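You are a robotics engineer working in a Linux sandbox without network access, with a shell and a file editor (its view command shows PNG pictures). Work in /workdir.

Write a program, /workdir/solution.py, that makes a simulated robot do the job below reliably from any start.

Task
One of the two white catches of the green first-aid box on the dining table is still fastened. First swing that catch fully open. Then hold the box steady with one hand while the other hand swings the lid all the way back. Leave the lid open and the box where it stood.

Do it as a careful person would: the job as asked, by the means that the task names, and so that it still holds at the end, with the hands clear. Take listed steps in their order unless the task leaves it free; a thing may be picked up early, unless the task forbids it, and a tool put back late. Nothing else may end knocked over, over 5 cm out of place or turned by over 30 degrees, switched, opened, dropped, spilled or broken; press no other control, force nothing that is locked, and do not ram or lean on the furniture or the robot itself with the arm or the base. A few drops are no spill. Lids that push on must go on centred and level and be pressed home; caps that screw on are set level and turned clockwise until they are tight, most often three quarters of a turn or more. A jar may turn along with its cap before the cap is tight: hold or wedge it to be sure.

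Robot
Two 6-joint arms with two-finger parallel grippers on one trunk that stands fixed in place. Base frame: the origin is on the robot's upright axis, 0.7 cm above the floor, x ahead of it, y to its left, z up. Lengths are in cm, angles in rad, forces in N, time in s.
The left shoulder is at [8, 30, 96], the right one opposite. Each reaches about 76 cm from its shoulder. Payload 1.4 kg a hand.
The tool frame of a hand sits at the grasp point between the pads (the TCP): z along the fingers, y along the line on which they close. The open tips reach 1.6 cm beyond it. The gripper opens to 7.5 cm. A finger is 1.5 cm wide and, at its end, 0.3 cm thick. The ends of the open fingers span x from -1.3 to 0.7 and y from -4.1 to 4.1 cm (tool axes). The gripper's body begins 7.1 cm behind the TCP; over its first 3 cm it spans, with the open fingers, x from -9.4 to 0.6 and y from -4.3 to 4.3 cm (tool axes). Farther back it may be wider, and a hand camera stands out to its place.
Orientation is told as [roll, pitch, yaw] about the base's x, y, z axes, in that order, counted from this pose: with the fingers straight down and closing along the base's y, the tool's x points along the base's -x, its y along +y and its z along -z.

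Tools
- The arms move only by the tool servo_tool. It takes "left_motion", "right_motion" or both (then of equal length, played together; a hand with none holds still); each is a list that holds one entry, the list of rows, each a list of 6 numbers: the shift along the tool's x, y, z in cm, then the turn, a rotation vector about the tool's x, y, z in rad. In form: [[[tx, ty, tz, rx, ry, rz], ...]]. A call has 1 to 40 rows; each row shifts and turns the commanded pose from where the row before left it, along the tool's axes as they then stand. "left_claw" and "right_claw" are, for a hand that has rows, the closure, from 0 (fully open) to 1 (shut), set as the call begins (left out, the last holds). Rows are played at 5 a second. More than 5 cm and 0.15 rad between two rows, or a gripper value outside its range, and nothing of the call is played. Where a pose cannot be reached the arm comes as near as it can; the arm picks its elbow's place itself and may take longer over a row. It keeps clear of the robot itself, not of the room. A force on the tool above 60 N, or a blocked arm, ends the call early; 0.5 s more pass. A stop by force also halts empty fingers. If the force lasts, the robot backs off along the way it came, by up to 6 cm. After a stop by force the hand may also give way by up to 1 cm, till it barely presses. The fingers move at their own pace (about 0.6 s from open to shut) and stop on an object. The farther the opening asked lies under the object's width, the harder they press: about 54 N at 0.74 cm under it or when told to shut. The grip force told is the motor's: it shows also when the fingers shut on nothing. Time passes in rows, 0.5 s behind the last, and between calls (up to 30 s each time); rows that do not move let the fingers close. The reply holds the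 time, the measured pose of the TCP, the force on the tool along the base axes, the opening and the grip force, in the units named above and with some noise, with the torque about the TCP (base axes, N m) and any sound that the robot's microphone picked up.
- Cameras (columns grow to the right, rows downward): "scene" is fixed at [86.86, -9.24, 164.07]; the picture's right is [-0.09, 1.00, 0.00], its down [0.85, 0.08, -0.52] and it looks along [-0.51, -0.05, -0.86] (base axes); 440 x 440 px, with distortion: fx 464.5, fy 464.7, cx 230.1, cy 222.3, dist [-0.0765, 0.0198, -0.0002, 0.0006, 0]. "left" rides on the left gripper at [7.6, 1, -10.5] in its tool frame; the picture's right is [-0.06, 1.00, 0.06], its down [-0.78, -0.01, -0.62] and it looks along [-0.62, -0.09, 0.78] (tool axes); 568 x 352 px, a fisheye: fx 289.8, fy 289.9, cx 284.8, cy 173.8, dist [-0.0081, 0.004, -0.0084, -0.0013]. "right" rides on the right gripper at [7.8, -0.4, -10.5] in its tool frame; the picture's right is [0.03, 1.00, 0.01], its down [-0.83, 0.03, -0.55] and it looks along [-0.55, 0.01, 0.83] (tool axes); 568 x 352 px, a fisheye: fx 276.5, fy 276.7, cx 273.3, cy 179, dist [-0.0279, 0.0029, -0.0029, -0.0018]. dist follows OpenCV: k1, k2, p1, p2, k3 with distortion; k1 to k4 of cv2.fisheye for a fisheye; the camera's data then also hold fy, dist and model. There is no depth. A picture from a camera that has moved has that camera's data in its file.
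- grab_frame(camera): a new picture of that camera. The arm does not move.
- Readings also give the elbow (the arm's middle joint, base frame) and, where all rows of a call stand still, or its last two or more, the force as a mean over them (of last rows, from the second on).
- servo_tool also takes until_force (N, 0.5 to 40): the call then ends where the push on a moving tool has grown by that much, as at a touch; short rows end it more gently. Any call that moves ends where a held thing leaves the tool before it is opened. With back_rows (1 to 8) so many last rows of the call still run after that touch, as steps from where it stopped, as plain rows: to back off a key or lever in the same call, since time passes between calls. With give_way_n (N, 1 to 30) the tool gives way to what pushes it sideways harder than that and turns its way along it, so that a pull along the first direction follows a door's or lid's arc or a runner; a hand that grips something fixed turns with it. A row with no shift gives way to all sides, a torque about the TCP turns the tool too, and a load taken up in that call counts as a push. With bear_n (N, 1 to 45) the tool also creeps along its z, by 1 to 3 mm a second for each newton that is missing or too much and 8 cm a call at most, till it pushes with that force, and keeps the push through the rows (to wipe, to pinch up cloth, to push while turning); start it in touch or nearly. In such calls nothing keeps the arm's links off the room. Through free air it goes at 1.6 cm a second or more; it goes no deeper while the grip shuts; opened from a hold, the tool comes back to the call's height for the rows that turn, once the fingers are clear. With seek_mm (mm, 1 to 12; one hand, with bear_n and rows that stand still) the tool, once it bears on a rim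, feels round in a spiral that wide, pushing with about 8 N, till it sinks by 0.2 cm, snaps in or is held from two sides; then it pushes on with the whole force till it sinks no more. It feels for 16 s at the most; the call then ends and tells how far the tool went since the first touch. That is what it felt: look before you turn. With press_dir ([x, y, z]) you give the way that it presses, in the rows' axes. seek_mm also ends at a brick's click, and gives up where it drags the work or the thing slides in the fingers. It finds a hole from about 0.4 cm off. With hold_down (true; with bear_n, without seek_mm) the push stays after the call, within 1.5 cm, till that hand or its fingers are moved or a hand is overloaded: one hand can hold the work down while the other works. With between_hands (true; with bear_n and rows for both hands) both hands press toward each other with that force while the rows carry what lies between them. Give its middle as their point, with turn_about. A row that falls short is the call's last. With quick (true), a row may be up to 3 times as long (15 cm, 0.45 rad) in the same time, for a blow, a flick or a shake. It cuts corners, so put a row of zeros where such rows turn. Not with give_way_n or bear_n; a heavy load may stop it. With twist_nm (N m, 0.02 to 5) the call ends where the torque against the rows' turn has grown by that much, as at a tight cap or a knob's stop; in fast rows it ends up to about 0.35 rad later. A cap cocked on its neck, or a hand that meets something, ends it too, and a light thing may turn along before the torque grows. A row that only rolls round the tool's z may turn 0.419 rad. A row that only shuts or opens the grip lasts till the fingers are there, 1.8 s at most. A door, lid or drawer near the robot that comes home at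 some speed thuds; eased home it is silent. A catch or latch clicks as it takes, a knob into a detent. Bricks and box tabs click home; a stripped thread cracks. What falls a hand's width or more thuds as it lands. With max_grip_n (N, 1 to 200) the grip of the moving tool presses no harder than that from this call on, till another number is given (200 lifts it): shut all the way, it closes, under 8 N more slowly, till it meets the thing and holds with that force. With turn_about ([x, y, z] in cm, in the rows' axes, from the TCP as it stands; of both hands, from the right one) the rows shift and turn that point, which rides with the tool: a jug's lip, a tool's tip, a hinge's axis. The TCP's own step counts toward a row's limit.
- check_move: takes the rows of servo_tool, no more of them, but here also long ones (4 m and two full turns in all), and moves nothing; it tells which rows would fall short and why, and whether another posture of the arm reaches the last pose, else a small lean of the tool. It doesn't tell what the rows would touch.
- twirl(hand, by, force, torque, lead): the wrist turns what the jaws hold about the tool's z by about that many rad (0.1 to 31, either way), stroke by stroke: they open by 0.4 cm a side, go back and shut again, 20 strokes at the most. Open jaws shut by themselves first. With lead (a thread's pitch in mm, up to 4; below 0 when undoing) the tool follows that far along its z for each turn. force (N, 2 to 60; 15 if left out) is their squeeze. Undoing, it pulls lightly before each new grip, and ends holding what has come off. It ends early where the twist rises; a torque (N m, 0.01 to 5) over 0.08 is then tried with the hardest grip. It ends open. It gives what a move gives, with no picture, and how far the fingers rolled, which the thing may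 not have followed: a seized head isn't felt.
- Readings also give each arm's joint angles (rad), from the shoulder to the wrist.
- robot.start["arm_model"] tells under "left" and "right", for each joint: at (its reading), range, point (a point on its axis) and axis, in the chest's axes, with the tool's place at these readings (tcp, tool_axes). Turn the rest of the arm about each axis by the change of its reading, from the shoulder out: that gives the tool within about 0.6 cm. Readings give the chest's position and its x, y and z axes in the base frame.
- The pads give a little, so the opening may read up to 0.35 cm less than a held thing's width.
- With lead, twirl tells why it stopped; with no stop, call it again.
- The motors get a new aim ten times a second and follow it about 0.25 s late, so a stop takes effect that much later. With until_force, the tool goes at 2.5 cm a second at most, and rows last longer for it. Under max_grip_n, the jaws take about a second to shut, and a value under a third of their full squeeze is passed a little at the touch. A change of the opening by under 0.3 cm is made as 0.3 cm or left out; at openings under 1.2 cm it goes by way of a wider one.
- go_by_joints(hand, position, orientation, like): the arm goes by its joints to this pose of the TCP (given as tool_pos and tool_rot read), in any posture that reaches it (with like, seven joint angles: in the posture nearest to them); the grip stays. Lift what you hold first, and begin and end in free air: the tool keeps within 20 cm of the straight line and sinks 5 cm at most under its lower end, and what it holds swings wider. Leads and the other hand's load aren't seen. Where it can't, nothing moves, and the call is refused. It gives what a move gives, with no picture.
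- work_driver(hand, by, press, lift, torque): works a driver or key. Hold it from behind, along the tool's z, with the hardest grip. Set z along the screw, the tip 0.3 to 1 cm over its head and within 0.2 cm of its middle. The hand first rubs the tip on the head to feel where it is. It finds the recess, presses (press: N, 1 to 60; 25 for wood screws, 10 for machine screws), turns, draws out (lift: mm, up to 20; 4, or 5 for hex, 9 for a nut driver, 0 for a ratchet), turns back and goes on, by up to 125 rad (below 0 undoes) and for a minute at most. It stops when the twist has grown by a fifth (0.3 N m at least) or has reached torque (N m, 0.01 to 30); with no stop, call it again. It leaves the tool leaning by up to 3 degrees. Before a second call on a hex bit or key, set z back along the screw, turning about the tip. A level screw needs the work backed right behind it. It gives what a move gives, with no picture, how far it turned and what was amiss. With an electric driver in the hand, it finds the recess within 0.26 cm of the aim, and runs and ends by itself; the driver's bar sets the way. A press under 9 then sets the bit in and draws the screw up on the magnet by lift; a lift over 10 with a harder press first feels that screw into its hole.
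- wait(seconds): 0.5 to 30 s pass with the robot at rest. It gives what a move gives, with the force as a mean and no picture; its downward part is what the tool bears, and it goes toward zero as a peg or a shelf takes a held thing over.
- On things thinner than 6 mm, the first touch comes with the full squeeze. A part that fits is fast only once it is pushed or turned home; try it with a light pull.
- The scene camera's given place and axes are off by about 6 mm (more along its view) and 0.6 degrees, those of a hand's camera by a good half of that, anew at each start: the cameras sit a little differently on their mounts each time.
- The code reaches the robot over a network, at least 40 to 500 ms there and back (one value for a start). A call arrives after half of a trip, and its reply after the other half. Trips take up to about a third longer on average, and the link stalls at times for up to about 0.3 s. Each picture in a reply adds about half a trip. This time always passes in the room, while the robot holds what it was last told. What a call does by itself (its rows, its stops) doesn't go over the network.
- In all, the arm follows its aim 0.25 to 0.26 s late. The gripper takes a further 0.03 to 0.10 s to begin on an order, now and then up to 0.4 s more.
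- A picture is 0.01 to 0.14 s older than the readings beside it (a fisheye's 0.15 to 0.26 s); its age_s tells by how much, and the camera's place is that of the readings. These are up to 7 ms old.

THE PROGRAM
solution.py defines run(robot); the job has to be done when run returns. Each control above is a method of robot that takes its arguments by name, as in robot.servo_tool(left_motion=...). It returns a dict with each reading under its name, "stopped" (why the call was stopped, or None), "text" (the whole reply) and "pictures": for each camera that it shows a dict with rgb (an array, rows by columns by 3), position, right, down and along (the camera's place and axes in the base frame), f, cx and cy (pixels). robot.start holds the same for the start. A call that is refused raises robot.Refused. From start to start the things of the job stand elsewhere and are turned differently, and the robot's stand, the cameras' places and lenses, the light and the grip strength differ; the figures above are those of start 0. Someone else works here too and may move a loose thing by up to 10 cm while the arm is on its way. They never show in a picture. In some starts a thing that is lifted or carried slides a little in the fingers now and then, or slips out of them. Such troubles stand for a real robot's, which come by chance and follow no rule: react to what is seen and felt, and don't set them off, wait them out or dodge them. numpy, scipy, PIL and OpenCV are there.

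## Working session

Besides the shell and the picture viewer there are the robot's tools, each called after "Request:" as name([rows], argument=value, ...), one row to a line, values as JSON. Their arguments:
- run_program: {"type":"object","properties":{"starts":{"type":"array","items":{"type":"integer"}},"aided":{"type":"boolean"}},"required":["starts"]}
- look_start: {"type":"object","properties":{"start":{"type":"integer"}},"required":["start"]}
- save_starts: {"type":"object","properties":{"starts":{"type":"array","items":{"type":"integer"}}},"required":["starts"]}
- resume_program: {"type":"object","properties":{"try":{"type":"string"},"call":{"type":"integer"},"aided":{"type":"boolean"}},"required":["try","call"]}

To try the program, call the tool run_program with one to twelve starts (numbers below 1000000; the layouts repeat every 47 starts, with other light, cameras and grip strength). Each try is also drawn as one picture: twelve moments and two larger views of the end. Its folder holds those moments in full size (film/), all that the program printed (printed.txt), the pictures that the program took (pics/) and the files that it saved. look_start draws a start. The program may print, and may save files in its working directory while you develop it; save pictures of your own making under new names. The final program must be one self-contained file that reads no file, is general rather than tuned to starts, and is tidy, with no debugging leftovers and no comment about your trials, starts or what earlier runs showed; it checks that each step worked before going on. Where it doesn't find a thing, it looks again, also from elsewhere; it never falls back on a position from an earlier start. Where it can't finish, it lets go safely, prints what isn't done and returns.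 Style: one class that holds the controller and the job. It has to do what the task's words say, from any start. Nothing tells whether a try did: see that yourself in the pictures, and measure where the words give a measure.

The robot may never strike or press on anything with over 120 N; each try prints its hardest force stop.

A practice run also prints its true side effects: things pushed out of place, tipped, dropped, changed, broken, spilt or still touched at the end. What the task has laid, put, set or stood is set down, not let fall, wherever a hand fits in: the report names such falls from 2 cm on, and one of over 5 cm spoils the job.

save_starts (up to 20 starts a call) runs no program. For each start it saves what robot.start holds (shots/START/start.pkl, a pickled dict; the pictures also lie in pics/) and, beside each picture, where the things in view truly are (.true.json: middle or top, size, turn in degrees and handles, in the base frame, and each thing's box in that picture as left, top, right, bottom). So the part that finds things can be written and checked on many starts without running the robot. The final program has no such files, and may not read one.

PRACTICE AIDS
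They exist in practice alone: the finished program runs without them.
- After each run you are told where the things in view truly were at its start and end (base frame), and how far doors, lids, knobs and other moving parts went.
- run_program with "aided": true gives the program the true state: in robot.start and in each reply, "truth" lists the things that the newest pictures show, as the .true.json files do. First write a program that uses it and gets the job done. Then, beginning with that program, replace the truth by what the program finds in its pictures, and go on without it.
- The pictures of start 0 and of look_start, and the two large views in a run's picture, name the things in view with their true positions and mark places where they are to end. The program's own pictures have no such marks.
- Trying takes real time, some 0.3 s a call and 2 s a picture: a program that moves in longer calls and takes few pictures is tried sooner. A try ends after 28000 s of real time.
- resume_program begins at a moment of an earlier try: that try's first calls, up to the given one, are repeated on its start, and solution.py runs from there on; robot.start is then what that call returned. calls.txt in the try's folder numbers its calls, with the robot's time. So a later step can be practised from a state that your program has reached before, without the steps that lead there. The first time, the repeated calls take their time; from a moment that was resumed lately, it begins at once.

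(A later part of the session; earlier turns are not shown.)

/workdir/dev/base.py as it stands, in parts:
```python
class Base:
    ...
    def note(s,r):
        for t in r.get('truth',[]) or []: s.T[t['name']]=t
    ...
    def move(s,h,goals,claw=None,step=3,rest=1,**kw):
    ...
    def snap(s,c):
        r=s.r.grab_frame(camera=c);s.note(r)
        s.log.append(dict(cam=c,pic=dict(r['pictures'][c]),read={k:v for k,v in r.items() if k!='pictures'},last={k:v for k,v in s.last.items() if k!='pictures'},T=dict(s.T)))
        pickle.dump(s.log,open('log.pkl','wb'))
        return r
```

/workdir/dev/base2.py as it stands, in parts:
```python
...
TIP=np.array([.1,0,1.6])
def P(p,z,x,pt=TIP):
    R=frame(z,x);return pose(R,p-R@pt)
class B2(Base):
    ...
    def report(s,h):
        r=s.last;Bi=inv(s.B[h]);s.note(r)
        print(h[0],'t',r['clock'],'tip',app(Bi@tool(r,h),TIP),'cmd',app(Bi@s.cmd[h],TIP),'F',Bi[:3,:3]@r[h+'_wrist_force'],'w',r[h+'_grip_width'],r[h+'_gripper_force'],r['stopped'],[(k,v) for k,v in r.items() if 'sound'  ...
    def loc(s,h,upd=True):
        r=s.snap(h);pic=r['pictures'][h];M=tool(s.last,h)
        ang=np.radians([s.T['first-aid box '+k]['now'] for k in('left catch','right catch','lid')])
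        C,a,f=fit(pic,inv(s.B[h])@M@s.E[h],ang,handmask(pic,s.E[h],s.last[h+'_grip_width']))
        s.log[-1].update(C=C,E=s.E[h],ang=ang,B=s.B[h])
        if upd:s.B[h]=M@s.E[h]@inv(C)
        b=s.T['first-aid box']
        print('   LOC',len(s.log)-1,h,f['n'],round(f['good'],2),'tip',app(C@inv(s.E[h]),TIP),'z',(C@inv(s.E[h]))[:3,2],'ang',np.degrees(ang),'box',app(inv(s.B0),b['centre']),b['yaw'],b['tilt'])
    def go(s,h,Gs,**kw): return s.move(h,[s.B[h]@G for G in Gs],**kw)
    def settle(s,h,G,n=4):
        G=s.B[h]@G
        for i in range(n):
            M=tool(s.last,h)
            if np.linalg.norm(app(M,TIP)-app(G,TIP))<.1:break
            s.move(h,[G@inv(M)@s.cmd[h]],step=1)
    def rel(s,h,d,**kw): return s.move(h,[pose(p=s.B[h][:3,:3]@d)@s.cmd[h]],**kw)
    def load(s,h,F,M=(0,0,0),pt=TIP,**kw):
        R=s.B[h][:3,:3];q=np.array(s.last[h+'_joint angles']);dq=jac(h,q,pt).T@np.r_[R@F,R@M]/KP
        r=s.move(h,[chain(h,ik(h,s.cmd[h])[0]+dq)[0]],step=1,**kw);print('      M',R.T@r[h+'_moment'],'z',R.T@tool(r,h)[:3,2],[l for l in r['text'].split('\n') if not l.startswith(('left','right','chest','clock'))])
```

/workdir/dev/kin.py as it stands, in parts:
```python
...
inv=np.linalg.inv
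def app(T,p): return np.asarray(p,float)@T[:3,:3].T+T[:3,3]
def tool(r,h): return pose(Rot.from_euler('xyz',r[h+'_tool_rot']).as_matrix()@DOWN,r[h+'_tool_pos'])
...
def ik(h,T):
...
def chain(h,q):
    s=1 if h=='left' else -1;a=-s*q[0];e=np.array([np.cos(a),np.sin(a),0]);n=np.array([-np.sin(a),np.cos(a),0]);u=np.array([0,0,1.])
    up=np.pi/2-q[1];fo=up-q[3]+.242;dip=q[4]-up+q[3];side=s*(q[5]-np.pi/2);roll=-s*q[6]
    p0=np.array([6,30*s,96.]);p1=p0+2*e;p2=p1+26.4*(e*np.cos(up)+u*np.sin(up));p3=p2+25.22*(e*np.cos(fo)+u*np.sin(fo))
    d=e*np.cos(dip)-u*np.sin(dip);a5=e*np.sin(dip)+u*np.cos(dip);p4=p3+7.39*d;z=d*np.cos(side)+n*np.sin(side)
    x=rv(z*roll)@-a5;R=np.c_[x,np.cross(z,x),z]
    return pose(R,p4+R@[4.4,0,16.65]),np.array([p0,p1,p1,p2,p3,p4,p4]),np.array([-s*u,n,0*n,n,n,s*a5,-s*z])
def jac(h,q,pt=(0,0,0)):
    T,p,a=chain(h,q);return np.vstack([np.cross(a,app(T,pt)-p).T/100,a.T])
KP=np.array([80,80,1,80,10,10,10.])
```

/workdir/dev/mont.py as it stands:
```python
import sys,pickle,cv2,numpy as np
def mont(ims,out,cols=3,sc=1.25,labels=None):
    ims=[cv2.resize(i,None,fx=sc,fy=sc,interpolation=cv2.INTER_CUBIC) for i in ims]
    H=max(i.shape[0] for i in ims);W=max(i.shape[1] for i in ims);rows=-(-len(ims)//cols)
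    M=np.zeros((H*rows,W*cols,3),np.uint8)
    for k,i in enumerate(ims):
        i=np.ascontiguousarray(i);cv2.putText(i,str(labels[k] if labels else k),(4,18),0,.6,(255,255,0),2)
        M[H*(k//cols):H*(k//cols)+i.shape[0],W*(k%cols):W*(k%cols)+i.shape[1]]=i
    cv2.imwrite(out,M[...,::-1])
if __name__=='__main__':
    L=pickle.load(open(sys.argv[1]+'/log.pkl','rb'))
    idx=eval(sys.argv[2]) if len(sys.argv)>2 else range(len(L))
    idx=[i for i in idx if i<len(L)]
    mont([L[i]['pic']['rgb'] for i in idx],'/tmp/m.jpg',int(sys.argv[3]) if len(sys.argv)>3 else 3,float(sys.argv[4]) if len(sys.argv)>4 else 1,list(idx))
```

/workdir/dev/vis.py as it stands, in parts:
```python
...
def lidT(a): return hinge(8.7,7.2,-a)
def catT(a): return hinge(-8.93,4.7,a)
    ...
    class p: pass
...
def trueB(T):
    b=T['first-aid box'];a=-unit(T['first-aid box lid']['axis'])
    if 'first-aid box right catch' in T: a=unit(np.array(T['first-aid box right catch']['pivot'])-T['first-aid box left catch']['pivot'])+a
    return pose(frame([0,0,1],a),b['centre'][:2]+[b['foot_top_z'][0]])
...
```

```bash
cd /workdir; sed -n 16,62p runs/007_start0/printed.txt
```

```text
r t 23.1 tip [-8.03 -9.19  8.21] cmd [-7.77 -9.71  6.49] F [-1.94 -1.22  9.04] w 5.28 0.1 None []
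r t 24.3 tip [-7.95 -9.18  8.15] cmd [-7.74 -9.83  6.08] F [-0.66 -1.55 10.67] w 5.3 0.2 None []
   LOC 3 right 191 0.95 tip [-8.09 -9.19  8.25] z [ 0.    0.34 -0.94] ang [ 0. 90. -0.] box [ 0.13 -0.06  3.5 ] -21.0 0
r t 26.9 tip [-8.03 -9.18  8.23] cmd [-7.88 -9.84  6.17] F [-2.64 -1.1  12.22] w 2.76 53.6 None []
   LOC 4 right 189 0.97 tip [-8.03 -9.24  8.18] z [ 0.01  0.34 -0.94] ang [ 0. 90. -0.] box [0.09 0.03 3.5 ] -21.0 0
r t 28.6 tip [-8.02 -9.21  8.26] cmd [-7.78 -9.48  6.28] F [-0.59  0.18 12.59] w 2.76 54.3 None []
      M [-0.15  0.34 -0.  ] z [ 0.    0.35 -0.94] []
   LOC 5 right 190 0.97 tip [-8.03 -9.23  8.18] z [ 0.01  0.34 -0.94] ang [ 0. 90. -0.] box [0.09 0.03 3.5 ] -21.0 0
r t 30.2 tip [-8.08 -9.14  8.25] cmd [-7.67 -9.13  6.38] F [-3.16 -2.94 11.49] w 2.76 53.9 None []
      M [-0.21  0.21  0.02] z [ 0.    0.35 -0.94] []
   LOC 6 right 190 0.97 tip [-8.03 -9.23  8.18] z [ 0.01  0.34 -0.94] ang [ 0. 90. -0.] box [0.09 0.03 3.5 ] -21.0 0
r t 31.9 tip [-8.1  -9.09  8.26] cmd [-7.57 -8.78  6.5 ] F [-2.06 -2.48 11.82] w 2.76 53.9 None []
      M [-0.18  0.18 -0.02] z [ 0.    0.35 -0.94] []
   LOC 7 right 190 0.97 tip [-8.03 -9.23  8.18] z [ 0.01  0.34 -0.94] ang [ 0. 90. -0.] box [0.09 0.03 3.5 ] -21.0 0
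r t 33.4 tip [-8.13 -9.02  8.25] cmd [-7.47 -8.43  6.62] F [-4.58 -3.64 10.94] w 2.76 53.9 None []
      M [-0.13  0.09  0.04] z [-0.    0.35 -0.94] []
   LOC 8 right 190 0.97 tip [-8.03 -9.23  8.18] z [ 0.01  0.34 -0.94] ang [ 0. 90. -0.] box [0.09 0.03 3.5 ] -21.0 0
r t 35.0 tip [-8.11 -8.99  8.25] cmd [-7.37 -8.09  6.74] F [-1.57 -1.96 13.44] w 2.76 53.8 None []
      M [-0.24  0.29  0.12] z [-0.    0.36 -0.93] []
   LOC 9 right 190 0.96 tip [-8.03 -9.23  8.18] z [ 0.01  0.35 -0.94] ang [ 0. 90. -0.] box [0.09 0.03 3.5 ] -21.0 0
r t 36.6 tip [-8.11 -8.98  8.25] cmd [-7.27 -7.74  6.87] F [-3.65 -4.12 11.76] w 2.76 53.8 None []
      M [-0.26  0.05 -0.03] z [-0.    0.36 -0.93] []
   LOC 10 right 190 0.98 tip [-8.03 -9.23  8.18] z [ 0.01  0.35 -0.94] ang [ 0. 90. -0.] box [0.09 0.03 3.5 ] -21.0 0
r t 38.3 tip [-8.1  -8.97  8.26] cmd [-7.17 -7.39  7.01] F [-2.95 -4.04 12.58] w 2.76 54.1 None []
      M [-0.27  0.06 -0.02] z [-0.    0.36 -0.93] []
   LOC 11 right 190 0.98 tip [-8.03 -9.22  8.18] z [ 0.01  0.35 -0.94] ang [ 0. 90. -0.] box [0.09 0.03 3.5 ] -21.0 0
r t 39.9 tip [-8.1  -8.94  8.28] cmd [-7.07 -7.05  7.15] F [-3.29 -3.42 11.78] w 2.76 53.9 None []
      M [-0.37  0.08  0.03] z [-0.    0.36 -0.93] []
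   LOC 12 right 190 0.98 tip [-8.03 -9.23  8.18] z [ 0.01  0.35 -0.94] ang [ 0. 90. -0.] box [0.19 0.07 3.5 ] -21.0 0
r t 41.8 tip [-8.01 -9.03  8.27] cmd [-7.41 -8.3   6.73] F [-3.96 -4.24 12.85] w 2.77 54.4 None []
      M [-0.28 -0.07  0.04] z [ 0.    0.36 -0.93] []
   LOC 13 right 190 0.96 tip [-8.04 -9.23  8.18] z [ 0.01  0.35 -0.94] ang [ 0.1 90.  -0. ] box [0.19 0.07 3.5 ] -21.0 0
r t 43.6 tip [-7.99 -9.14  8.25] cmd [-7.78 -9.54  6.36] F [-0.2   0.56 12.71] w 2.77 53.8 None []
      M [-0.31  0.1   0.02] z [ 0.    0.36 -0.93] []
   LOC 14 right 190 0.94 tip [-8.03 -9.24  8.19] z [ 0.01  0.36 -0.93] ang [ 0.1 90.  -0. ] box [0.19 0.07 3.5 ] -21.0 0
r t 45.5 tip [-7.92 -9.24  8.23] cmd [ -8.17 -10.79   6.05] F [-0.23  1.52 11.22] w 2.77 54.4 None []
      M [-0.22  0.11  0.05] z [ 0.01  0.36 -0.93] []
   LOC 15 right 189 0.95 tip [-8.03 -9.23  8.18] z [ 0.01  0.36 -0.93] ang [ 0.1 90.  -0. ] box [0.19 0.07 3.5 ] -21.0 0
r t 47.3 tip [-7.91 -9.3   8.21] cmd [ -8.57 -12.04   5.8 ] F [-1.04  2.05 12.9 ] w 2.77 53.7 None []
      M [-0.03  0.12  0.05] z [ 0.01  0.35 -0.94] []
   LOC 16 right 190 0.95 tip [-8.03 -9.23  8.18] z [ 0.01  0.36 -0.93] ang [ 0.1 90.  -0. ] box [0.19 0.07 3.5 ] -21.0 0
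r t 49.1 tip [-7.91 -9.37  8.19] cmd [ -9.   -13.29   5.6 ] F [-2.64  3.12 11.67] w 2.76 54.0 None []
      M [0.   0.07 0.08] z [ 0.01  0.35 -0.94] []
   LOC 17 right 190 0.96 tip [-8.03 -9.22  8.18] z [ 0.01  0.36 -0.93] ang [ 0.1 90.  -0. ] box [0.19 0.07 3.5 ] -21.0 0
r t 50.9 tip [-7.97 -9.48  8.2 ] cmd [ -9.45 -14.53   5.46] F [-4.02  4.82 12.45] w 2.76 53.4 None []
      M [0.26 0.04 0.08] z [ 0.    0.35 -0.94] []
   LOC 18 right 190 0.95 tip [-8.03 -9.22  8.18] z [ 0.01  0.36 -0.93] ang [ 0.1 90.  -0. ] box [0.19 0.07 3.5 ] -21.0 0
```

```bash
cd /workdir/dev; cat > t5.py <<'E'
from kin import *
import matplotlib;matplotlib.use('Agg');import matplotlib.pyplot as plt
fig,ax=plt.subplots(2,3,figsize=(15,8));ax=ax.ravel()
for r in['006','007']:
  L=pickle.load(open(f'../runs/{r}_start0/mlog.pkl','rb'))
  for hh in('left','right'):
    D=[];T=[]
    for h,C,rd in L:
        if h!=hh:continue
        q=np.array(rd[h+'_joint angles']);D.append(q-ik(h,C)[0]);T.append(jac(h,q).T@np.r_[rd[h+'_wrist_force'],rd[h+'_moment']])
    D=np.array(D);T=np.array(T)
    for a,j in zip(ax,[0,1,3,4,5,6]): a.plot(D[:,j],T[:,j],'.',label=r+hh);a.set_title(str(j));a.grid(True)
ax[0].legend();plt.tight_layout();plt.savefig('/tmp/p.png',dpi=70)
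E
python3 t5.py
```

```text
Traceback (most recent call last):
  File "/workdir/dev/t5.py", line 2, in <module>
    import matplotlib;matplotlib.use('Agg');import matplotlib.pyplot as plt
    ^^^^^^^^^^^^^^^^^
ModuleNotFoundError: No module named 'matplotlib'
```

View /tmp/p.png

```text
The path /tmp/p.png does not exist. Please provide a valid path.
```

```bash
cd /workdir/dev; cat > t5.py <<'E'
from kin import *
np.set_printoptions(precision=2,suppress=True,linewidth=200)
for r in['006','007']:
  L=pickle.load(open(f'../runs/{r}_start0/mlog.pkl','rb'))
  for h,C,rd in L[3:]:
        j=[0,1,3,4,5,6];q=np.array(rd[h+'_joint angles']);d=(q-ik(h,C)[0])*KP;J=jac(h,q);w=np.r_[rd[h+'_wrist_force'],rd[h+'_moment']]
        print(h[0],d[j],(J.T@w)[j],np.linalg.solve(J[:,j].T,d[j]),w)
E
python3 t5.py
```

```text
l [ 0.24 -1.01 -1.25  0.15  0.04  0.06] [ 0.43 -0.66  0.26  0.58 -0.28  0.04] [ 5.48 -3.99  4.16  1.43  1.26 -0.69] [-2.8   1.4   2.    0.    0.    0.05]
l [ 0.01 -5.92 -3.49 -0.43 -0.73  0.22] [-0.17 -4.75 -3.21 -0.85 -0.53  0.21] [ 0.7  -0.41 12.28  0.35  0.19 -0.11] [ 1.8  -1.2   9.1   0.1   0.02 -0.02]
l [ -0.13 -10.97  -5.88  -0.95  -1.42   0.37] [  0.05 -10.7   -6.36  -1.17  -1.54   0.48] [-3.41  2.55 21.15 -0.44 -0.75  0.38] [ 0.1  -0.4  21.1  -0.06 -0.06  0.07]
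l [  1.05 -15.18  -8.46  -1.58  -2.55   0.65] [  1.19 -14.74  -9.11  -1.99  -2.54   0.66] [-4.29  0.18 29.21 -0.77 -0.81  0.41] [ 0.5  -3.5  28.6  -0.25 -0.07 -0.03]
r [ 0.15 -0.58  0.82 -0.08 -0.02 -0.06] [ 0.01  0.5   1.6   1.15  0.06 -0.17] [-7.05 -1.93 -1.94  0.55 -1.68 -0.13] [-4.8  -1.9  -0.6   0.04 -0.06  0.02]
r [ 0.45 -0.51 -0.89  0.1  -0.03 -0.05] [ 0.24 -0.76 -0.64 -0.1  -0.15 -0.01] [ 3.24  2.02  2.88 -0.46  0.77  0.19] [ 0.6   0.8   2.   -0.01  0.01  0.05]
r [ 0.46 -0.56 -0.42  0.06 -0.01 -0.04] [ 0.45  0.18  1.42  1.22 -0.12 -0.14] [ 0.21  1.17  1.8  -0.24  0.04  0.09] [-5.   -0.7   1.   -0.03 -0.02  0.03]
r [ 0.3  -1.07 -0.61  0.11  0.   -0.  ] [ 0.2  -0.29  0.25  0.44 -0.08  0.02] [-0.26  0.71  3.06 -0.2  -0.08  0.03] [-1.6   0.1   1.4  -0.06  0.01 -0.04]
r [ 0.24 -0.96 -0.76  0.1   0.02  0.03] [-0.1  -0.29 -0.06  0.17 -0.01  0.  ] [ 1.02  1.    3.16 -0.29  0.2   0.03] [-0.2  -0.3   1.1   0.    0.06 -0.02]
r [ 0.86 -0.52 -1.11 -0.01 -0.11  0.1 ] [ 0.47 -1.38 -2.09 -1.09 -0.37  0.26] [ 3.77  3.55  2.81 -0.63  0.84  0.13] [ 4.1   3.1   2.3   0.   -0.03 -0.06]
r [ 0.35 -0.95 -1.37 -0.2  -0.32  0.1 ] [ 0.67 -0.97 -1.36 -0.62 -0.5   0.18] [ 3.7   2.18  3.29 -0.14  0.64  0.06] [ 2.4   2.9   1.9   0.07  0.06 -0.02]
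r [ 0.88 -1.21 -1.7  -0.51 -0.6   0.19] [ 0.85 -0.8  -0.96 -0.41 -0.55  0.13] [ 3.57  3.78  3.27 -0.06  0.42  0.03] [ 1.1   2.9   1.6   0.09 -0.02  0.  ]
r [ 1.41 -1.47 -2.18 -0.79 -0.85  0.25] [ 1.04 -1.09 -1.67 -0.88 -0.75  0.24] [ 4.41  5.56  3.62 -0.07  0.42  0.05] [ 2.9   4.2   1.8   0.15  0.02 -0.03]
r [ 1.94 -1.73 -2.67 -1.07 -1.12  0.32] [ 1.71 -1.42 -1.6  -0.6  -1.14  0.29] [ 5.24  7.37  3.97 -0.06  0.43  0.07] [ 1.5   5.7   3.1   0.2   0.03 -0.04]
r [ 2.39 -1.99 -3.   -1.37 -1.37  0.41] [ 2.15 -0.91 -1.82 -1.12 -1.3   0.38] [5.17 8.77 3.95 0.02 0.21 0.03] [ 3.    7.5   1.    0.19  0.05 -0.03]
r [ 2.92 -2.25 -3.65 -1.65 -1.59  0.48] [ 2.88 -1.5  -2.19 -1.17 -1.7   0.44] [ 6.92 10.8   4.62 -0.08  0.42  0.07] [ 2.4   9.4   2.4   0.25 -0.07 -0.03]
r [ 3.13 -2.51 -3.97 -1.79 -1.7   0.57] [ 2.71 -2.6  -3.66 -1.84 -1.74  0.51] [ 7.4  11.75  5.16 -0.11  0.39  0.01] [ 5.5  10.    4.5   0.29 -0.1  -0.03]
r [ 3.1  -3.17 -3.66 -1.97 -1.87  0.54] [ 3.46 -2.71 -4.2  -2.22 -2.03  0.6 ] [ 2.99 10.45  4.92  0.42 -0.84 -0.05] [ 6.8  12.6   4.4   0.2  -0.08  0.  ]
r [ 3.46 -3.27 -4.14 -2.06 -1.95  0.61] [ 3.32 -2.46 -3.1  -1.47 -2.04  0.55] [ 4.9  12.19  5.66  0.2  -0.5  -0.04] [ 3.2  11.3   4.5   0.32 -0.25 -0.06]
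r [ 3.99 -3.52 -4.45 -2.3  -2.16  0.68] [ 3.54 -3.68 -5.28 -2.68 -2.27  0.76] [ 4.89 13.78  5.81  0.2  -0.67 -0.03] [ 8.4  13.7   6.3   0.34 -0.23 -0.1 ]
l [ 0.12 -1.34 -0.73  0.13 -0.07  0.05] [-0.38 -1.43 -1.02 -0.27 -0.08  0.11] [ 0.36 -0.38  3.39  0.42  0.21 -0.1 ] [ 1.1  -0.1   2.8   0.05  0.06  0.03]
l [  1.09 -13.45  -6.74  -1.28  -2.29   0.56] [  0.89 -13.01  -7.32  -0.94  -2.35   0.53] [-9.29  3.09 24.94 -1.42 -1.8   0.94] [-1.8  -0.5  26.5  -0.18  0.05 -0.07]
r [-0.2   0.78 -0.34  0.05  0.07  0.08] [-0.27 -0.59 -1.37 -0.82  0.1  -0.1 ] [ 4.43  0.7   0.08 -0.29  1.1   0.05] [ 3.4   0.4   1.1  -0.01  0.02 -0.03]
r [ 0.2  -0.8  -0.64  0.13  0.06 -0.03] [-0.08 -0.37 -0.04  0.24  0.06  0.03] [ 0.26  0.47  3.22 -0.26  0.23  0.08] [-0.7  -0.5   1.6  -0.05  0.06  0.01]
r [ 0.51 -0.7  -0.61  0.11  0.02 -0.03] [ 0.26 -0.48 -0.43 -0.06 -0.11 -0.02] [ 0.25  1.38  2.9  -0.37  0.22  0.08] [ 0.1   0.7   1.5  -0.04  0.03  0.04]
r [ 0.61 -1.62 -1.01  0.26 -0.01  0.04] [ 0.27 -1.19 -0.68  0.14 -0.18  0.01] [-0.73  1.5   5.97 -0.42  0.18  0.04] [-0.7   0.4   4.1   0.    0.08  0.06]
r [ 0.39 -2.29 -1.55  0.38 -0.15  0.06] [ 0.68 -1.48 -0.24  0.58 -0.41  0.16] [-0.01  0.82  8.73 -0.29  0.53  0.12] [-3.4   1.    5.5   0.02 -0.05 -0.01]
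r [ 0.13 -3.07 -1.89  0.49 -0.25  0.08] [ 0.13 -2.57 -1.25  0.48 -0.34  0.11] [-0.65 -0.19 11.28 -0.07  0.53  0.12] [-2.   -0.4   9.1   0.13  0.19  0.05]
r [-0.05 -3.82 -2.26  0.57 -0.33  0.09] [-0.28 -3.1  -1.85  0.34 -0.32  0.14] [-1.11 -0.92 13.72  0.07  0.55  0.14] [-0.9  -1.2  10.7   0.25  0.33  0.02]
r [-0.05 -3.82 -2.18  0.53 -0.32  0.07] [ 0.34 -3.58 -1.87  0.5  -0.32  0.1 ] [-1.52 -1.04 13.42  0.11  0.41  0.14] [-2.5   0.   12.3  -0.02  0.16  0.07]
r [-0.12 -3.8  -1.93  0.59 -0.23  0.07] [ 0.14 -3.77 -2.65  0.1  -0.33  0.14] [-2.5  -1.48 13.18  0.1   0.21  0.1 ] [-0.1   0.4  12.6  -0.01  0.37  0.  ]
r [-0.12 -3.63 -1.83  0.69 -0.14  0.07] [-0.08 -3.03 -1.    1.03 -0.07  0.19] [-2.23 -1.44 13.03 -0.03  0.33  0.12] [-3.7  -1.5  11.6  -0.11  0.27  0.02]
r [-0.03 -3.54 -1.74  0.78 -0.04  0.07] [-0.25 -3.3  -1.53  0.71 -0.01  0.18] [-2.28 -1.23 13.03 -0.19  0.38  0.13] [-2.5  -1.5  11.9  -0.1   0.24 -0.02]
r [ 0.13 -3.45 -1.65  0.85  0.06  0.07] [ 0.08 -2.81 -0.44  1.27 -0.11  0.2 ] [-2.44 -0.78 12.95 -0.39  0.4   0.13] [-5.3  -1.6  11.1  -0.09  0.13  0.04]
r [-0.02 -3.43 -1.4   0.91  0.14  0.07] [-0.08 -3.8  -2.08  0.6  -0.11  0.06] [-3.36 -1.46 12.71 -0.35  0.21  0.09] [-1.8  -1.2  13.5  -0.11  0.36  0.12]
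r [-0.02 -3.34 -1.3   1.01  0.25  0.07] [-0.32 -3.08 -0.75  1.19  0.16  0.2 ] [-3.36 -1.46 12.71 -0.49  0.27  0.1 ] [-4.6  -2.4  11.9  -0.22  0.15 -0.02]
r [-0.02 -3.25 -1.21  1.1   0.35  0.07] [-0.45 -3.41 -1.16  1.04  0.21  0.17] [-3.35 -1.47 12.71 -0.61  0.33  0.11] [-3.9  -2.6  12.7  -0.23  0.16 -0.01]
r [-0.09 -3.16 -1.12  1.17  0.45  0.07] [-0.16 -3.09 -0.94  1.09  0.16  0.14] [-3.32 -1.69 12.64 -0.69  0.38  0.11] [-4.   -1.9  11.9  -0.31  0.21  0.04]
r [-0.04 -3.32 -1.35  0.83  0.15  0.05] [-0.22 -3.49 -1.    1.14  0.21  0.11] [-3.3  -1.46 12.12 -0.33  0.14  0.09] [-4.9  -2.4  13.   -0.29  0.04  0.05]
r [ 0.41 -3.64 -1.65  0.5  -0.14  0.05] [ 0.19 -3.97 -2.97 -0.14 -0.1   0.02] [-3.78 -0.09 12.05 -0.18 -0.19  0.03] [ 0.4   0.6  12.7  -0.25  0.21  0.03]
r [ 0.94 -3.8  -2.12  0.2  -0.38  0.05] [ 0.47 -3.58 -2.84 -0.27 -0.29  0.01] [-2.99  1.78 12.1  -0.2  -0.19  0.03] [ 0.7   1.5  11.2  -0.16  0.19  0.05]
r [ 1.31 -3.96 -2.59 -0.11 -0.65  0.05] [ 0.79 -4.21 -3.26 -0.36 -0.61  0.04] [-2.1   3.2  12.08 -0.11 -0.19  0.03] [ 0.2   2.3  12.9   0.02  0.12  0.05]
r [ 1.84 -4.12 -3.05 -0.41 -0.91  0.04] [ 1.47 -3.8  -2.79 -0.23 -0.9   0.06] [-1.3   5.02 12.13 -0.11 -0.18  0.04] [-0.9   3.9  11.7   0.03  0.06  0.08]
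r [ 2.38 -4.28 -3.52 -0.67 -1.19  0.04] [ 2.21 -4.21 -3.13 -0.4  -1.47  0.12] [-0.47  6.87 12.3  -0.1  -0.14  0.06] [-1.5   6.   12.5   0.26 -0.06  0.07]
```

```bash
cd /workdir/dev; cat >> base2.py <<'E'
    def wrench(s,h,pt=TIP):
        j=[0,1,3,4,5,6];q=np.array(s.last[h+'_joint angles']);w=np.linalg.solve(jac(h,q,pt)[:,j].T,((ik(h,s.cmd[h])[0]-q)*KP)[j]);R=s.B[h][:3,:3]
        return np.r_[R.T@w[:3],R.T@w[3:]]
    def exert(s,h,F,M=(0,0,0),pt=TIP,G=None,**kw):
        R=s.B[h][:3,:3];q=ik(h,tool(s.last,h) if G is None else s.B[h]@G)[0];dq=jac(h,q,pt).T@np.r_[R@F,R@M]/KP
        return s.move(h,[chain(h,q+dq)[0]],step=1,**kw)
    def report(s,h):
        r=s.last;Bi=inv(s.B[h]);s.note(r)
        print(h[0],'t',r['clock'],'tip',app(Bi@tool(r,h),TIP),'W',s.wrench(h),'w',r[h+'_grip_width'],r[h+'_gripper_force'],r['stopped'] or '',*[l for l in r['text'].split('\n') if not l.startswith(('left','right','chest','clock'))])
E
cat > e6.py <<'E'
def run(robot):
    s=B2(robot)
    g='left';z=[.3,-.4,-1]
    x=[-1,-.3,0];G=P([-7,5,12],z,x);print(ik(g,s.B[g]@G))
    s.go(g,[G],claw=1);s.loc(g)
    s.settle(g,P([-7,5,8.8],z,x),2);s.rel(g,[0,0,-.8],step=.5);s.exert(g,[0,3,-30]);s.exert(g,[0,6,-35])
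    h='right';z=[0,0.8,-1];x=[0,-1,0]
    s.go(h,[P([-8,-10,12],z,x)],claw=.3);s.loc(h)
    s.settle(h,P([-8,-10.5,8.7],z,x),2);s.loc(h)
    s.settle(h,P([-8,-9.7,8.],z,x),3);s.loc(h)
    s.move(h,[],claw=1,rest=6);s.exert(h,[0,0,0]);s.loc(h,False)
    for i in range(1,14):
        s.exert(h,[0,-2*i,0])
        s.loc(h,False)
        if s.T['first-aid box left catch']['now']>8: break
    else: return
    s.exert(h,[0,0,0]);s.loc(h,False);a0=s.T['first-aid box left catch']['now']
    p=app(catT(np.radians(a0)),[0,-9.6,8.8])
    for a in[30,45,60,75,90,100]:
        if a<a0:continue
        q=app(catT(np.radians(a)),[0,-9.6,8.8]);s.rel(h,q-p,step=.4);p=q;s.loc(h,False)
    s.exert(h,[0,0,0]);s.move(h,[],claw=.3,rest=4)
    s.go(h,[P([-8,-13,12],z,x)]);s.loc(h)
    s.exert(g,[0,0,0]);s.rel(g,[0,0,5],step=1);s.rel(g,[0,12,5])
    if s.T['first-aid box left catch']['now']<30: return
    z=[0,.6,-1];x=[0,-1,0]
    s.go(h,[P([0,-11,11],z,x)],claw=.15);s.loc(h)
    s.settle(h,P([0,-10.6,8],z,x),2);s.loc(h)
    s.settle(h,P([0,-9.8,7.1],z,x),3);s.loc(h)
    s.move(h,[],claw=1,rest=6,max_grip_n=15);s.loc(h,False)
    p=np.array([0,-9.4,7.7])
    for a in [2,4,7,12,20]:
        q=app(lidT(np.radians(a)),[0,-9.4,7.7]);s.rel(h,q-p,step=.4);p=q;s.loc(h,False)
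    s.snap('scene')
    s.move(h,[],claw=.2,rest=4);s.loc(h,False);s.snap('left')
E
cat kin.py vis.py base.py base2.py e6.py > ../solution.py
```

```text
(no output)
```

Request:
run_program(starts=[0], aided=true)

```text
start 0: the program ran to its end; ended at 54 s after 45 calls; force stops 0; side effects: first aid lid is still touched; first aid left is still touched; picture: runs/008_start0/film.png
truly, at the start (base frame, cm): first-aid box left catch middle [39.4, -18.5, 81.8], turned to 0.0 degrees (shut 0.0, open 90.0); first-aid box middle [50.0, -12.9, 77.8], turned -21.0 degrees; first-aid box lid middle [50.0, -13.0, 82.0], turned to -0.0 degrees (shut 0.0, open 100.0); first-aid box right catch middle [53.4, -26.7, 79.0], turned to 90.0 degrees (shut 0.0, open 90.0); saline bottle middle [42.8, -14.5, 77.6], turned -21.0 degrees; saline bottle middle [39.7, -13.3, 77.6], turned -21.0 degrees; bandage roll middle [47.4, -7.3, 77.2]; bandage roll middle [43.1, -5.6, 77.2]; plaster pack middle [56.7, -12.2, 75.9], turned -18.0 degrees; right charger bay spring contact middle [43.3, 61.0, 83.5], slid to -0.0 (shut 0.0, open 0.3); battery charger middle [42.8, 64.6, 82.8], turned -48.0 degrees; draughts piece middle [78.4, -29.6, 75.9], turned 125.0 degrees; draughts piece middle [79.0, -24.4, 75.9], turned 125.0 degrees; apple middle [76.7, 9.7, 78.9], turned 137.0 degrees
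truly, at the end (base frame, cm): first-aid box left catch middle [37.9, -22.1, 81.8], turned to 0.3 degrees (shut 0.0, open 90.0); first-aid box middle [48.7, -16.9, 77.8], turned -22.0 degrees; first-aid box lid middle [48.7, -16.9, 82.0], turned to -0.0 degrees (shut 0.0, open 100.0); plaster pack middle [55.4, -16.4, 75.9], turned -19.0 degrees; first-aid box right catch middle [51.7, -30.7, 79.0], turned to 90.0 degrees (shut 0.0, open 90.0); apple middle [76.7, 9.7, 78.9], turned 137.0 degrees; draughts piece middle [79.0, -24.4, 75.9], turned 125.0 degrees; draughts piece middle [78.4, -29.6, 75.9], turned 125.0 degrees; fruit bowl middle [80.8, 11.0, 77.9], turned 77.0 degrees; lemon middle [84.1, 8.1, 78.5], turned -163.0 degrees; draughts piece middle [84.2, -24.9, 75.9], turned 125.0 degrees
truly, parts that move: first-aid box left catch turns from 0 (shut) to 90 (open) degrees: 0 at the start, 0 to 0.3 on the way, 0.3 at the end; first-aid box lid turns from 0 (shut) to 100 (open) degrees: -0 at the start, -0 to -0 on the way, -0 at the end; first-aid box right catch turns from 0 (shut) to 90 (open) degrees: 90 at the start, 90 to 90 on the way, 90 at the end; right charger bay spring contact slides from 0 (shut) to 3 (open) mm: -0 at the start, -0 to -0 on the way, -0 at the end
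-0.1 ] w 2.76 53.5 
   LOC 6 right 208 0.89 tip [-8.03 -9.66  8.1 ] z [ 0.    0.63 -0.78] ang [ 0. 90. -0.] box [0.06 0.13 3.5 ] -20.0 0
r t 35.0 tip [-7.74 -9.98  8.05] W [-0.69 -5.78 -0.28  0.05 -0.15 -0.09] w 2.76 54.1 
   LOC 7 right 208 0.89 tip [-8.03 -9.66  8.1 ] z [ 0.    0.63 -0.78] ang [ 0. 90. -0.] box [0.06 0.13 3.5 ] -20.0 0
r t 36.8 tip [ -7.79 -10.07   8.  ] W [-1.08 -8.03 -0.48  0.15 -0.28 -0.18] w 2.76 54.2 
   LOC 8 right 208 0.89 tip [-8.03 -9.67  8.1 ] z [ 0.    0.63 -0.78] ang [ 0.1 90.  -0. ] box [0.06 0.13 3.5 ] -20.0 0
r t 38.6 tip [ -7.82 -10.17   7.95] W [-1.41 -9.93 -0.34  0.11 -0.35 -0.2 ] w 2.76 54.1 
   LOC 9 right 208 0.89 tip [-8.03 -9.67  8.1 ] z [ 0.    0.63 -0.78] ang [ 0.1 90.  -0. ] box [0.09 0.03 3.5 ] -20.0 0
r t 40.4 tip [ -7.82 -10.23   7.93] W [ -0.32 -12.18  -0.36   0.12  -0.09  -0.03] w 2.76 53.9 
   LOC 10 right 208 0.89 tip [-8.03 -9.66  8.1 ] z [ 0.    0.63 -0.78] ang [ 0.1 90.  -0. ] box [0.09 0.03 3.5 ] -20.0 0
r t 42.2 tip [ -7.78 -10.32   7.92] W [ -1.   -13.87  -0.5    0.1   -0.25  -0.14] w 2.76 53.9 
   LOC 11 right 208 0.89 tip [-8.03 -9.67  8.1 ] z [ 0.    0.63 -0.78] ang [ 0.1 90.  -0. ] box [0.09 0.03 3.5 ] -20.0 0
r t 44.0 tip [ -7.78 -10.47   7.89] W [ -0.54 -14.95  -0.6   -0.06  -0.12  -0.08] w 2.76 53.9 
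   LOC 12 right 208 0.89 tip [-8.03 -9.68  8.1 ] z [ 0.    0.63 -0.78] ang [ 0.1 90.  -0. ] box [ 0.13 -0.06  3.5 ] -20.0 0
r t 45.8 tip [ -7.79 -10.86   7.89] W [ -0.17 -15.38  -1.12  -0.28  -0.03  -0.07] w 2.75 54.2 
   LOC 13 right 212 0.9 tip [-8.03 -9.68  8.1 ] z [ 0.    0.62 -0.78] ang [ 0.1 90.  -0. ] box [ 0.17 -0.47  3.5 ] -21.0 0
r t 47.6 tip [ -7.85 -11.65   7.88] W [ -1.82 -16.54  -3.22   0.08  -0.49  -0.38] w 2.75 53.7 
   LOC 14 right 210 0.9 tip [-8.05 -9.69  8.09] z [-0.    0.61 -0.8 ] ang [ 0.1 90.  -0. ] box [ 0.14 -1.23  3.5 ] -21.0 0
r t 49.5 tip [ -7.91 -12.52   7.88] W [ -1.55 -19.05  -3.39   0.21  -0.45  -0.32] w 2.74 54.1 
   LOC 15 right 208 0.9 tip [-8.04 -9.72  8.09] z [-0.    0.59 -0.81] ang [ 0.2 90.  -0. ] box [ 0.14 -2.08  3.5 ] -22.0 0
r t 51.3 tip [ -8.   -13.6    7.88] W [ -1.22 -20.35  -4.18   0.22  -0.39  -0.34] w 2.74 53.8 
   LOC 16 right 204 0.9 tip [-8.03 -9.76  8.09] z [-0.01  0.56 -0.83] ang [ 0.2 90.  -0. ] box [ 0.14 -3.25  3.5 ] -22.0 0
r t 53.4 tip [ -8.05 -14.62   7.91] W [ -5.41 -24.05  -4.68   0.72  -1.47  -0.73] w 2.74 54.1 
   LOC 17 right 199 0.91 tip [-8.02 -9.83  8.11] z [-0.02  0.52 -0.85] ang [ 0.3 90.  -0. ] box [ 0.14 -4.11  3.5 ] -22.0 0
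```

```bash
cd /workdir; sed -n 17,50p runs/008_start0/printed.txt
```

```text
   LOC 3 right 230 0.9 tip [-7.57 -9.68  8.12] z [ 0.01  0.63 -0.78] ang [ 0. 90. -0.] box [0.  0.  3.5] -21.0 0
r t 28.3 tip [-7.9  -9.69  8.11] W [-0.33  1.33 -2.3   0.06 -0.28 -0.3 ] w 2.76 53.7 
r t 29.5 tip [-7.86 -9.75  8.13] W [-1.14  0.44 -0.42  0.02 -0.27 -0.17] w 2.76 53.8 
   LOC 4 right 208 0.89 tip [-8.03 -9.66  8.1 ] z [ 0.    0.63 -0.78] ang [ 0. 90. -0.] box [0.09 0.03 3.5 ] -20.0 0
r t 31.3 tip [-7.81 -9.84  8.1 ] W [-1.22 -1.96 -0.24  0.11 -0.27 -0.16] w 2.76 54.0 
   LOC 5 right 208 0.89 tip [-8.03 -9.66  8.1 ] z [ 0.    0.63 -0.78] ang [ 0. 90. -0.] box [0.06 0.13 3.5 ] -20.0 0
r t 33.1 tip [-7.74 -9.92  8.07] W [-0.8  -4.58 -0.42  0.26 -0.19 -0.1 ] w 2.76 53.5 
   LOC 6 right 208 0.89 tip [-8.03 -9.66  8.1 ] z [ 0.    0.63 -0.78] ang [ 0. 90. -0.] box [0.06 0.13 3.5 ] -20.0 0
r t 35.0 tip [-7.74 -9.98  8.05] W [-0.69 -5.78 -0.28  0.05 -0.15 -0.09] w 2.76 54.1 
   LOC 7 right 208 0.89 tip [-8.03 -9.66  8.1 ] z [ 0.    0.63 -0.78] ang [ 0. 90. -0.] box [0.06 0.13 3.5 ] -20.0 0
r t 36.8 tip [ -7.79 -10.07   8.  ] W [-1.08 -8.03 -0.48  0.15 -0.28 -0.18] w 2.76 54.2 
   LOC 8 right 208 0.89 tip [-8.03 -9.67  8.1 ] z [ 0.    0.63 -0.78] ang [ 0.1 90.  -0. ] box [0.06 0.13 3.5 ] -20.0 0
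r t 38.6 tip [ -7.82 -10.17   7.95] W [-1.41 -9.93 -0.34  0.11 -0.35 -0.2 ] w 2.76 54.1 
   LOC 9 right 208 0.89 tip [-8.03 -9.67  8.1 ] z [ 0.    0.63 -0.78] ang [ 0.1 90.  -0. ] box [0.09 0.03 3.5 ] -20.0 0
r t 40.4 tip [ -7.82 -10.23   7.93] W [ -0.32 -12.18  -0.36   0.12  -0.09  -0.03] w 2.76 53.9 
   LOC 10 right 208 0.89 tip [-8.03 -9.66  8.1 ] z [ 0.    0.63 -0.78] ang [ 0.1 90.  -0. ] box [0.09 0.03 3.5 ] -20.0 0
r t 42.2 tip [ -7.78 -10.32   7.92] W [ -1.   -13.87  -0.5    0.1   -0.25  -0.14] w 2.76 53.9 
   LOC 11 right 208 0.89 tip [-8.03 -9.67  8.1 ] z [ 0.    0.63 -0.78] ang [ 0.1 90.  -0. ] box [0.09 0.03 3.5 ] -20.0 0
r t 44.0 tip [ -7.78 -10.47   7.89] W [ -0.54 -14.95  -0.6   -0.06  -0.12  -0.08] w 2.76 53.9 
   LOC 12 right 208 0.89 tip [-8.03 -9.68  8.1 ] z [ 0.    0.63 -0.78] ang [ 0.1 90.  -0. ] box [ 0.13 -0.06  3.5 ] -20.0 0
r t 45.8 tip [ -7.79 -10.86   7.89] W [ -0.17 -15.38  -1.12  -0.28  -0.03  -0.07] w 2.75 54.2 
   LOC 13 right 212 0.9 tip [-8.03 -9.68  8.1 ] z [ 0.    0.62 -0.78] ang [ 0.1 90.  -0. ] box [ 0.17 -0.47  3.5 ] -21.0 0
r t 47.6 tip [ -7.85 -11.65   7.88] W [ -1.82 -16.54  -3.22   0.08  -0.49  -0.38] w 2.75 53.7 
   LOC 14 right 210 0.9 tip [-8.05 -9.69  8.09] z [-0.    0.61 -0.8 ] ang [ 0.1 90.  -0. ] box [ 0.14 -1.23  3.5 ] -21.0 0
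r t 49.5 tip [ -7.91 -12.52   7.88] W [ -1.55 -19.05  -3.39   0.21  -0.45  -0.32] w 2.74 54.1 
   LOC 15 right 208 0.9 tip [-8.04 -9.72  8.09] z [-0.    0.59 -0.81] ang [ 0.2 90.  -0. ] box [ 0.14 -2.08  3.5 ] -22.0 0
r t 51.3 tip [ -8.   -13.6    7.88] W [ -1.22 -20.35  -4.18   0.22  -0.39  -0.34] w 2.74 53.8 
   LOC 16 right 204 0.9 tip [-8.03 -9.76  8.09] z [-0.01  0.56 -0.83] ang [ 0.2 90.  -0. ] box [ 0.14 -3.25  3.5 ] -22.0 0
r t 53.4 tip [ -8.05 -14.62   7.91] W [ -5.41 -24.05  -4.68   0.72  -1.47  -0.73] w 2.74 54.1 
   LOC 17 right 199 0.91 tip [-8.02 -9.83  8.11] z [-0.02  0.52 -0.85] ang [ 0.3 90.  -0. ] box [ 0.14 -4.11  3.5 ] -22.0 0
```

```bash
cd /workdir/dev; cat > t5.py <<'E'
exec(open('kin.py').read());exec(open('vis.py').read())
import sys
np.set_printoptions(precision=2,suppress=True,linewidth=200)
L=pickle.load(open(f'../runs/{sys.argv[1]}/mlog.pkl','rb'));B=trueB(pickle.load(open(f'../runs/{sys.argv[1]}/log.pkl','rb'))[0]['T']);R=B[:3,:3]
for h,C,rd in L[3:]:
        j=[0,1,3,4,5,6];q=np.array(rd[h+'_joint angles']);d=(q-ik(h,C)[0])*KP;J=jac(h,q);w=np.r_[rd[h+'_wrist_force'],rd[h+'_moment']]
        print(h[0],q[j],d[j],(J.T@w)[j],R.T@w[:3],R.T@w[3:],'L',R.T@rd['left_wrist_force'],app(inv(B),rd['left_tool_pos']))
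E
python3 t5.py 008_start0 | tail -15; cd ..; python3 dev/mont.py runs/008_start0 "[4,17]" 2 1.6
```

```text
r [ 0.11  0.26  2.21  0.35  0.97 -0.95] [-0.15 -0.43 -0.22  0.2  -0.12 -0.07] [-0.25 -0.24 -0.42 -0.09  0.03  0.05] [ 1.11 -0.12  0.9 ] [-0.05  0.16  0.01] L [ 0.47 -4.41 33.5 ] [-7.99  6.07  8.72]
r [ 0.11  0.26  2.21  0.35  0.97 -0.95] [-0.21  0.01 -0.17  0.03 -0.01 -0.01] [-0.    0.21 -0.2  -0.19  0.07  0.01] [ 1.04  0.92 -1.  ] [-0.05  0.05 -0.04] L [-0.04 -5.03 34.2 ] [-7.99  6.07  8.72]
r [ 0.1   0.26  2.21  0.35  0.98 -0.95] [ 0.41 -0.05 -0.55 -0.2  -0.25 -0.01] [ 0.44 -0.4  -0.82 -0.42 -0.29  0.01] [0.84 2.34 0.6 ] [ 0.02  0.03 -0.03] L [ 0.18 -5.06 34.3 ] [-7.99  6.07  8.72]
r [ 0.1   0.26  2.21  0.35  0.98 -0.95] [ 1.16 -0.22 -0.93 -0.42 -0.49  0.01] [ 0.62 -0.49 -1.69 -1.06 -0.43 -0.15] [ 2.98  4.31 -0.4 ] [0.14 0.03 0.05] L [ 0.97 -4.33 33.4 ] [-7.99  6.07  8.72]
r [ 0.1   0.26  2.21  0.35  0.98 -0.95] [ 1.5  -0.37 -1.2  -0.66 -0.83 -0.01] [ 1.04 -0.64 -1.64 -0.94 -0.66 -0.05] [1.91 5.19 0.4 ] [0.11 0.05 0.01] L [ 0.54 -4.6  34.7 ] [-7.99  6.07  8.72]
r [ 0.1   0.26  2.21  0.35  0.98 -0.95] [ 2.1  -0.46 -1.64 -0.84 -1.12 -0.01] [ 2.1  -1.27 -2.47 -1.34 -1.31 -0.11] [1.54 8.47 1.7 ] [0.22 0.02 0.09] L [ 0.41 -4.54 33.3 ] [-7.99  6.07  8.72]
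r [ 0.1   0.26  2.21  0.35  0.98 -0.95] [ 2.55 -0.53 -2.01 -1.07 -1.42  0.  ] [ 2.77 -0.54 -1.14 -0.68 -1.56  0.09] [-1.61  8.9   0.4 ] [0.23 0.01 0.01] L [ 0.24 -4.93 33.2 ] [-7.99  6.07  8.72]
r [ 0.1   0.26  2.21  0.36  0.99 -0.95] [ 3.23 -0.78 -2.29 -1.32 -1.67  0.03] [ 2.53 -1.07 -2.22 -1.31 -1.55 -0.13] [0.68 9.33 0.9 ] [ 0.33 -0.04  0.12] L [ 0.89 -4.68 32.6 ] [-7.99  6.06  8.72]
r [ 0.1   0.26  2.21  0.36  0.99 -0.96] [ 3.64 -0.87 -2.72 -1.53 -1.98  0.01] [ 3.5  -1.48 -3.04 -1.69 -2.14 -0.04] [ 0.87 13.13  1.7 ] [0.35 0.06 0.08] L [ 0.89 -5.54 33.6 ] [-7.99  6.03  8.72]
r [ 0.09  0.26  2.21  0.36  0.99 -0.96] [ 3.97 -1.1  -2.95 -1.73 -2.26  0.  ] [ 3.56 -1.43 -2.93 -1.55 -2.21  0.03] [ 0.74 13.19  2.  ] [0.32 0.17 0.09] L [ 0.34 -6.06 34.1 ] [-7.97  5.9   8.71]
r [ 0.09  0.25  2.21  0.37  0.99 -0.96] [ 4.14 -1.42 -3.18 -1.89 -2.55 -0.02] [ 3.97 -2.08 -4.36 -2.29 -2.63 -0.12] [ 3.14 15.9   2.9 ] [0.44 0.28 0.24] L [ 0.28 -6.19 34.8 ] [-7.94  5.59  8.7 ]
r [ 0.07  0.25  2.21  0.4   1.01 -0.97] [ 4.42 -1.74 -3.86 -1.89 -2.72 -0.07] [ 4.18 -2.   -4.41 -2.36 -2.75 -0.13] [ 3.37 16.73  2.6 ] [0.43 0.29 0.25] L [ 0.57 -8.97 32.8 ] [-7.87  4.9   8.69]
r [ 0.07  0.24  2.21  0.43  1.03 -0.98] [ 5.09 -1.85 -4.17 -2.06 -3.03 -0.04] [ 4.06 -2.08 -4.06 -2.04 -2.85 -0.09] [ 2.43 15.53  3.6 ] [0.5  0.34 0.28] L [-0.45 -9.67 32.6 ] [-7.77  4.23  8.67]
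r [ 0.05  0.23  2.21  0.47  1.06 -1.  ] [ 5.51 -2.12 -4.42 -2.16 -3.33 -0.08] [ 5.06 -2.14 -4.31 -2.18 -3.38 -0.1 ] [ 1.97 18.77  3.7 ] [0.47 0.35 0.32] L [ -0.35 -11.66  30.6 ] [-7.7   3.32  8.65]
r [ 0.04  0.23  2.2   0.51  1.09 -1.01] [ 6.18 -1.73 -5.35 -2.3  -3.71 -0.07] [ 5.58 -2.49 -5.2  -2.76 -3.73 -0.17] [ 3.29 21.51  3.8 ] [0.49 0.28 0.29] L [ -0.35 -13.37  29.7 ] [-7.65  2.54  8.63]
```

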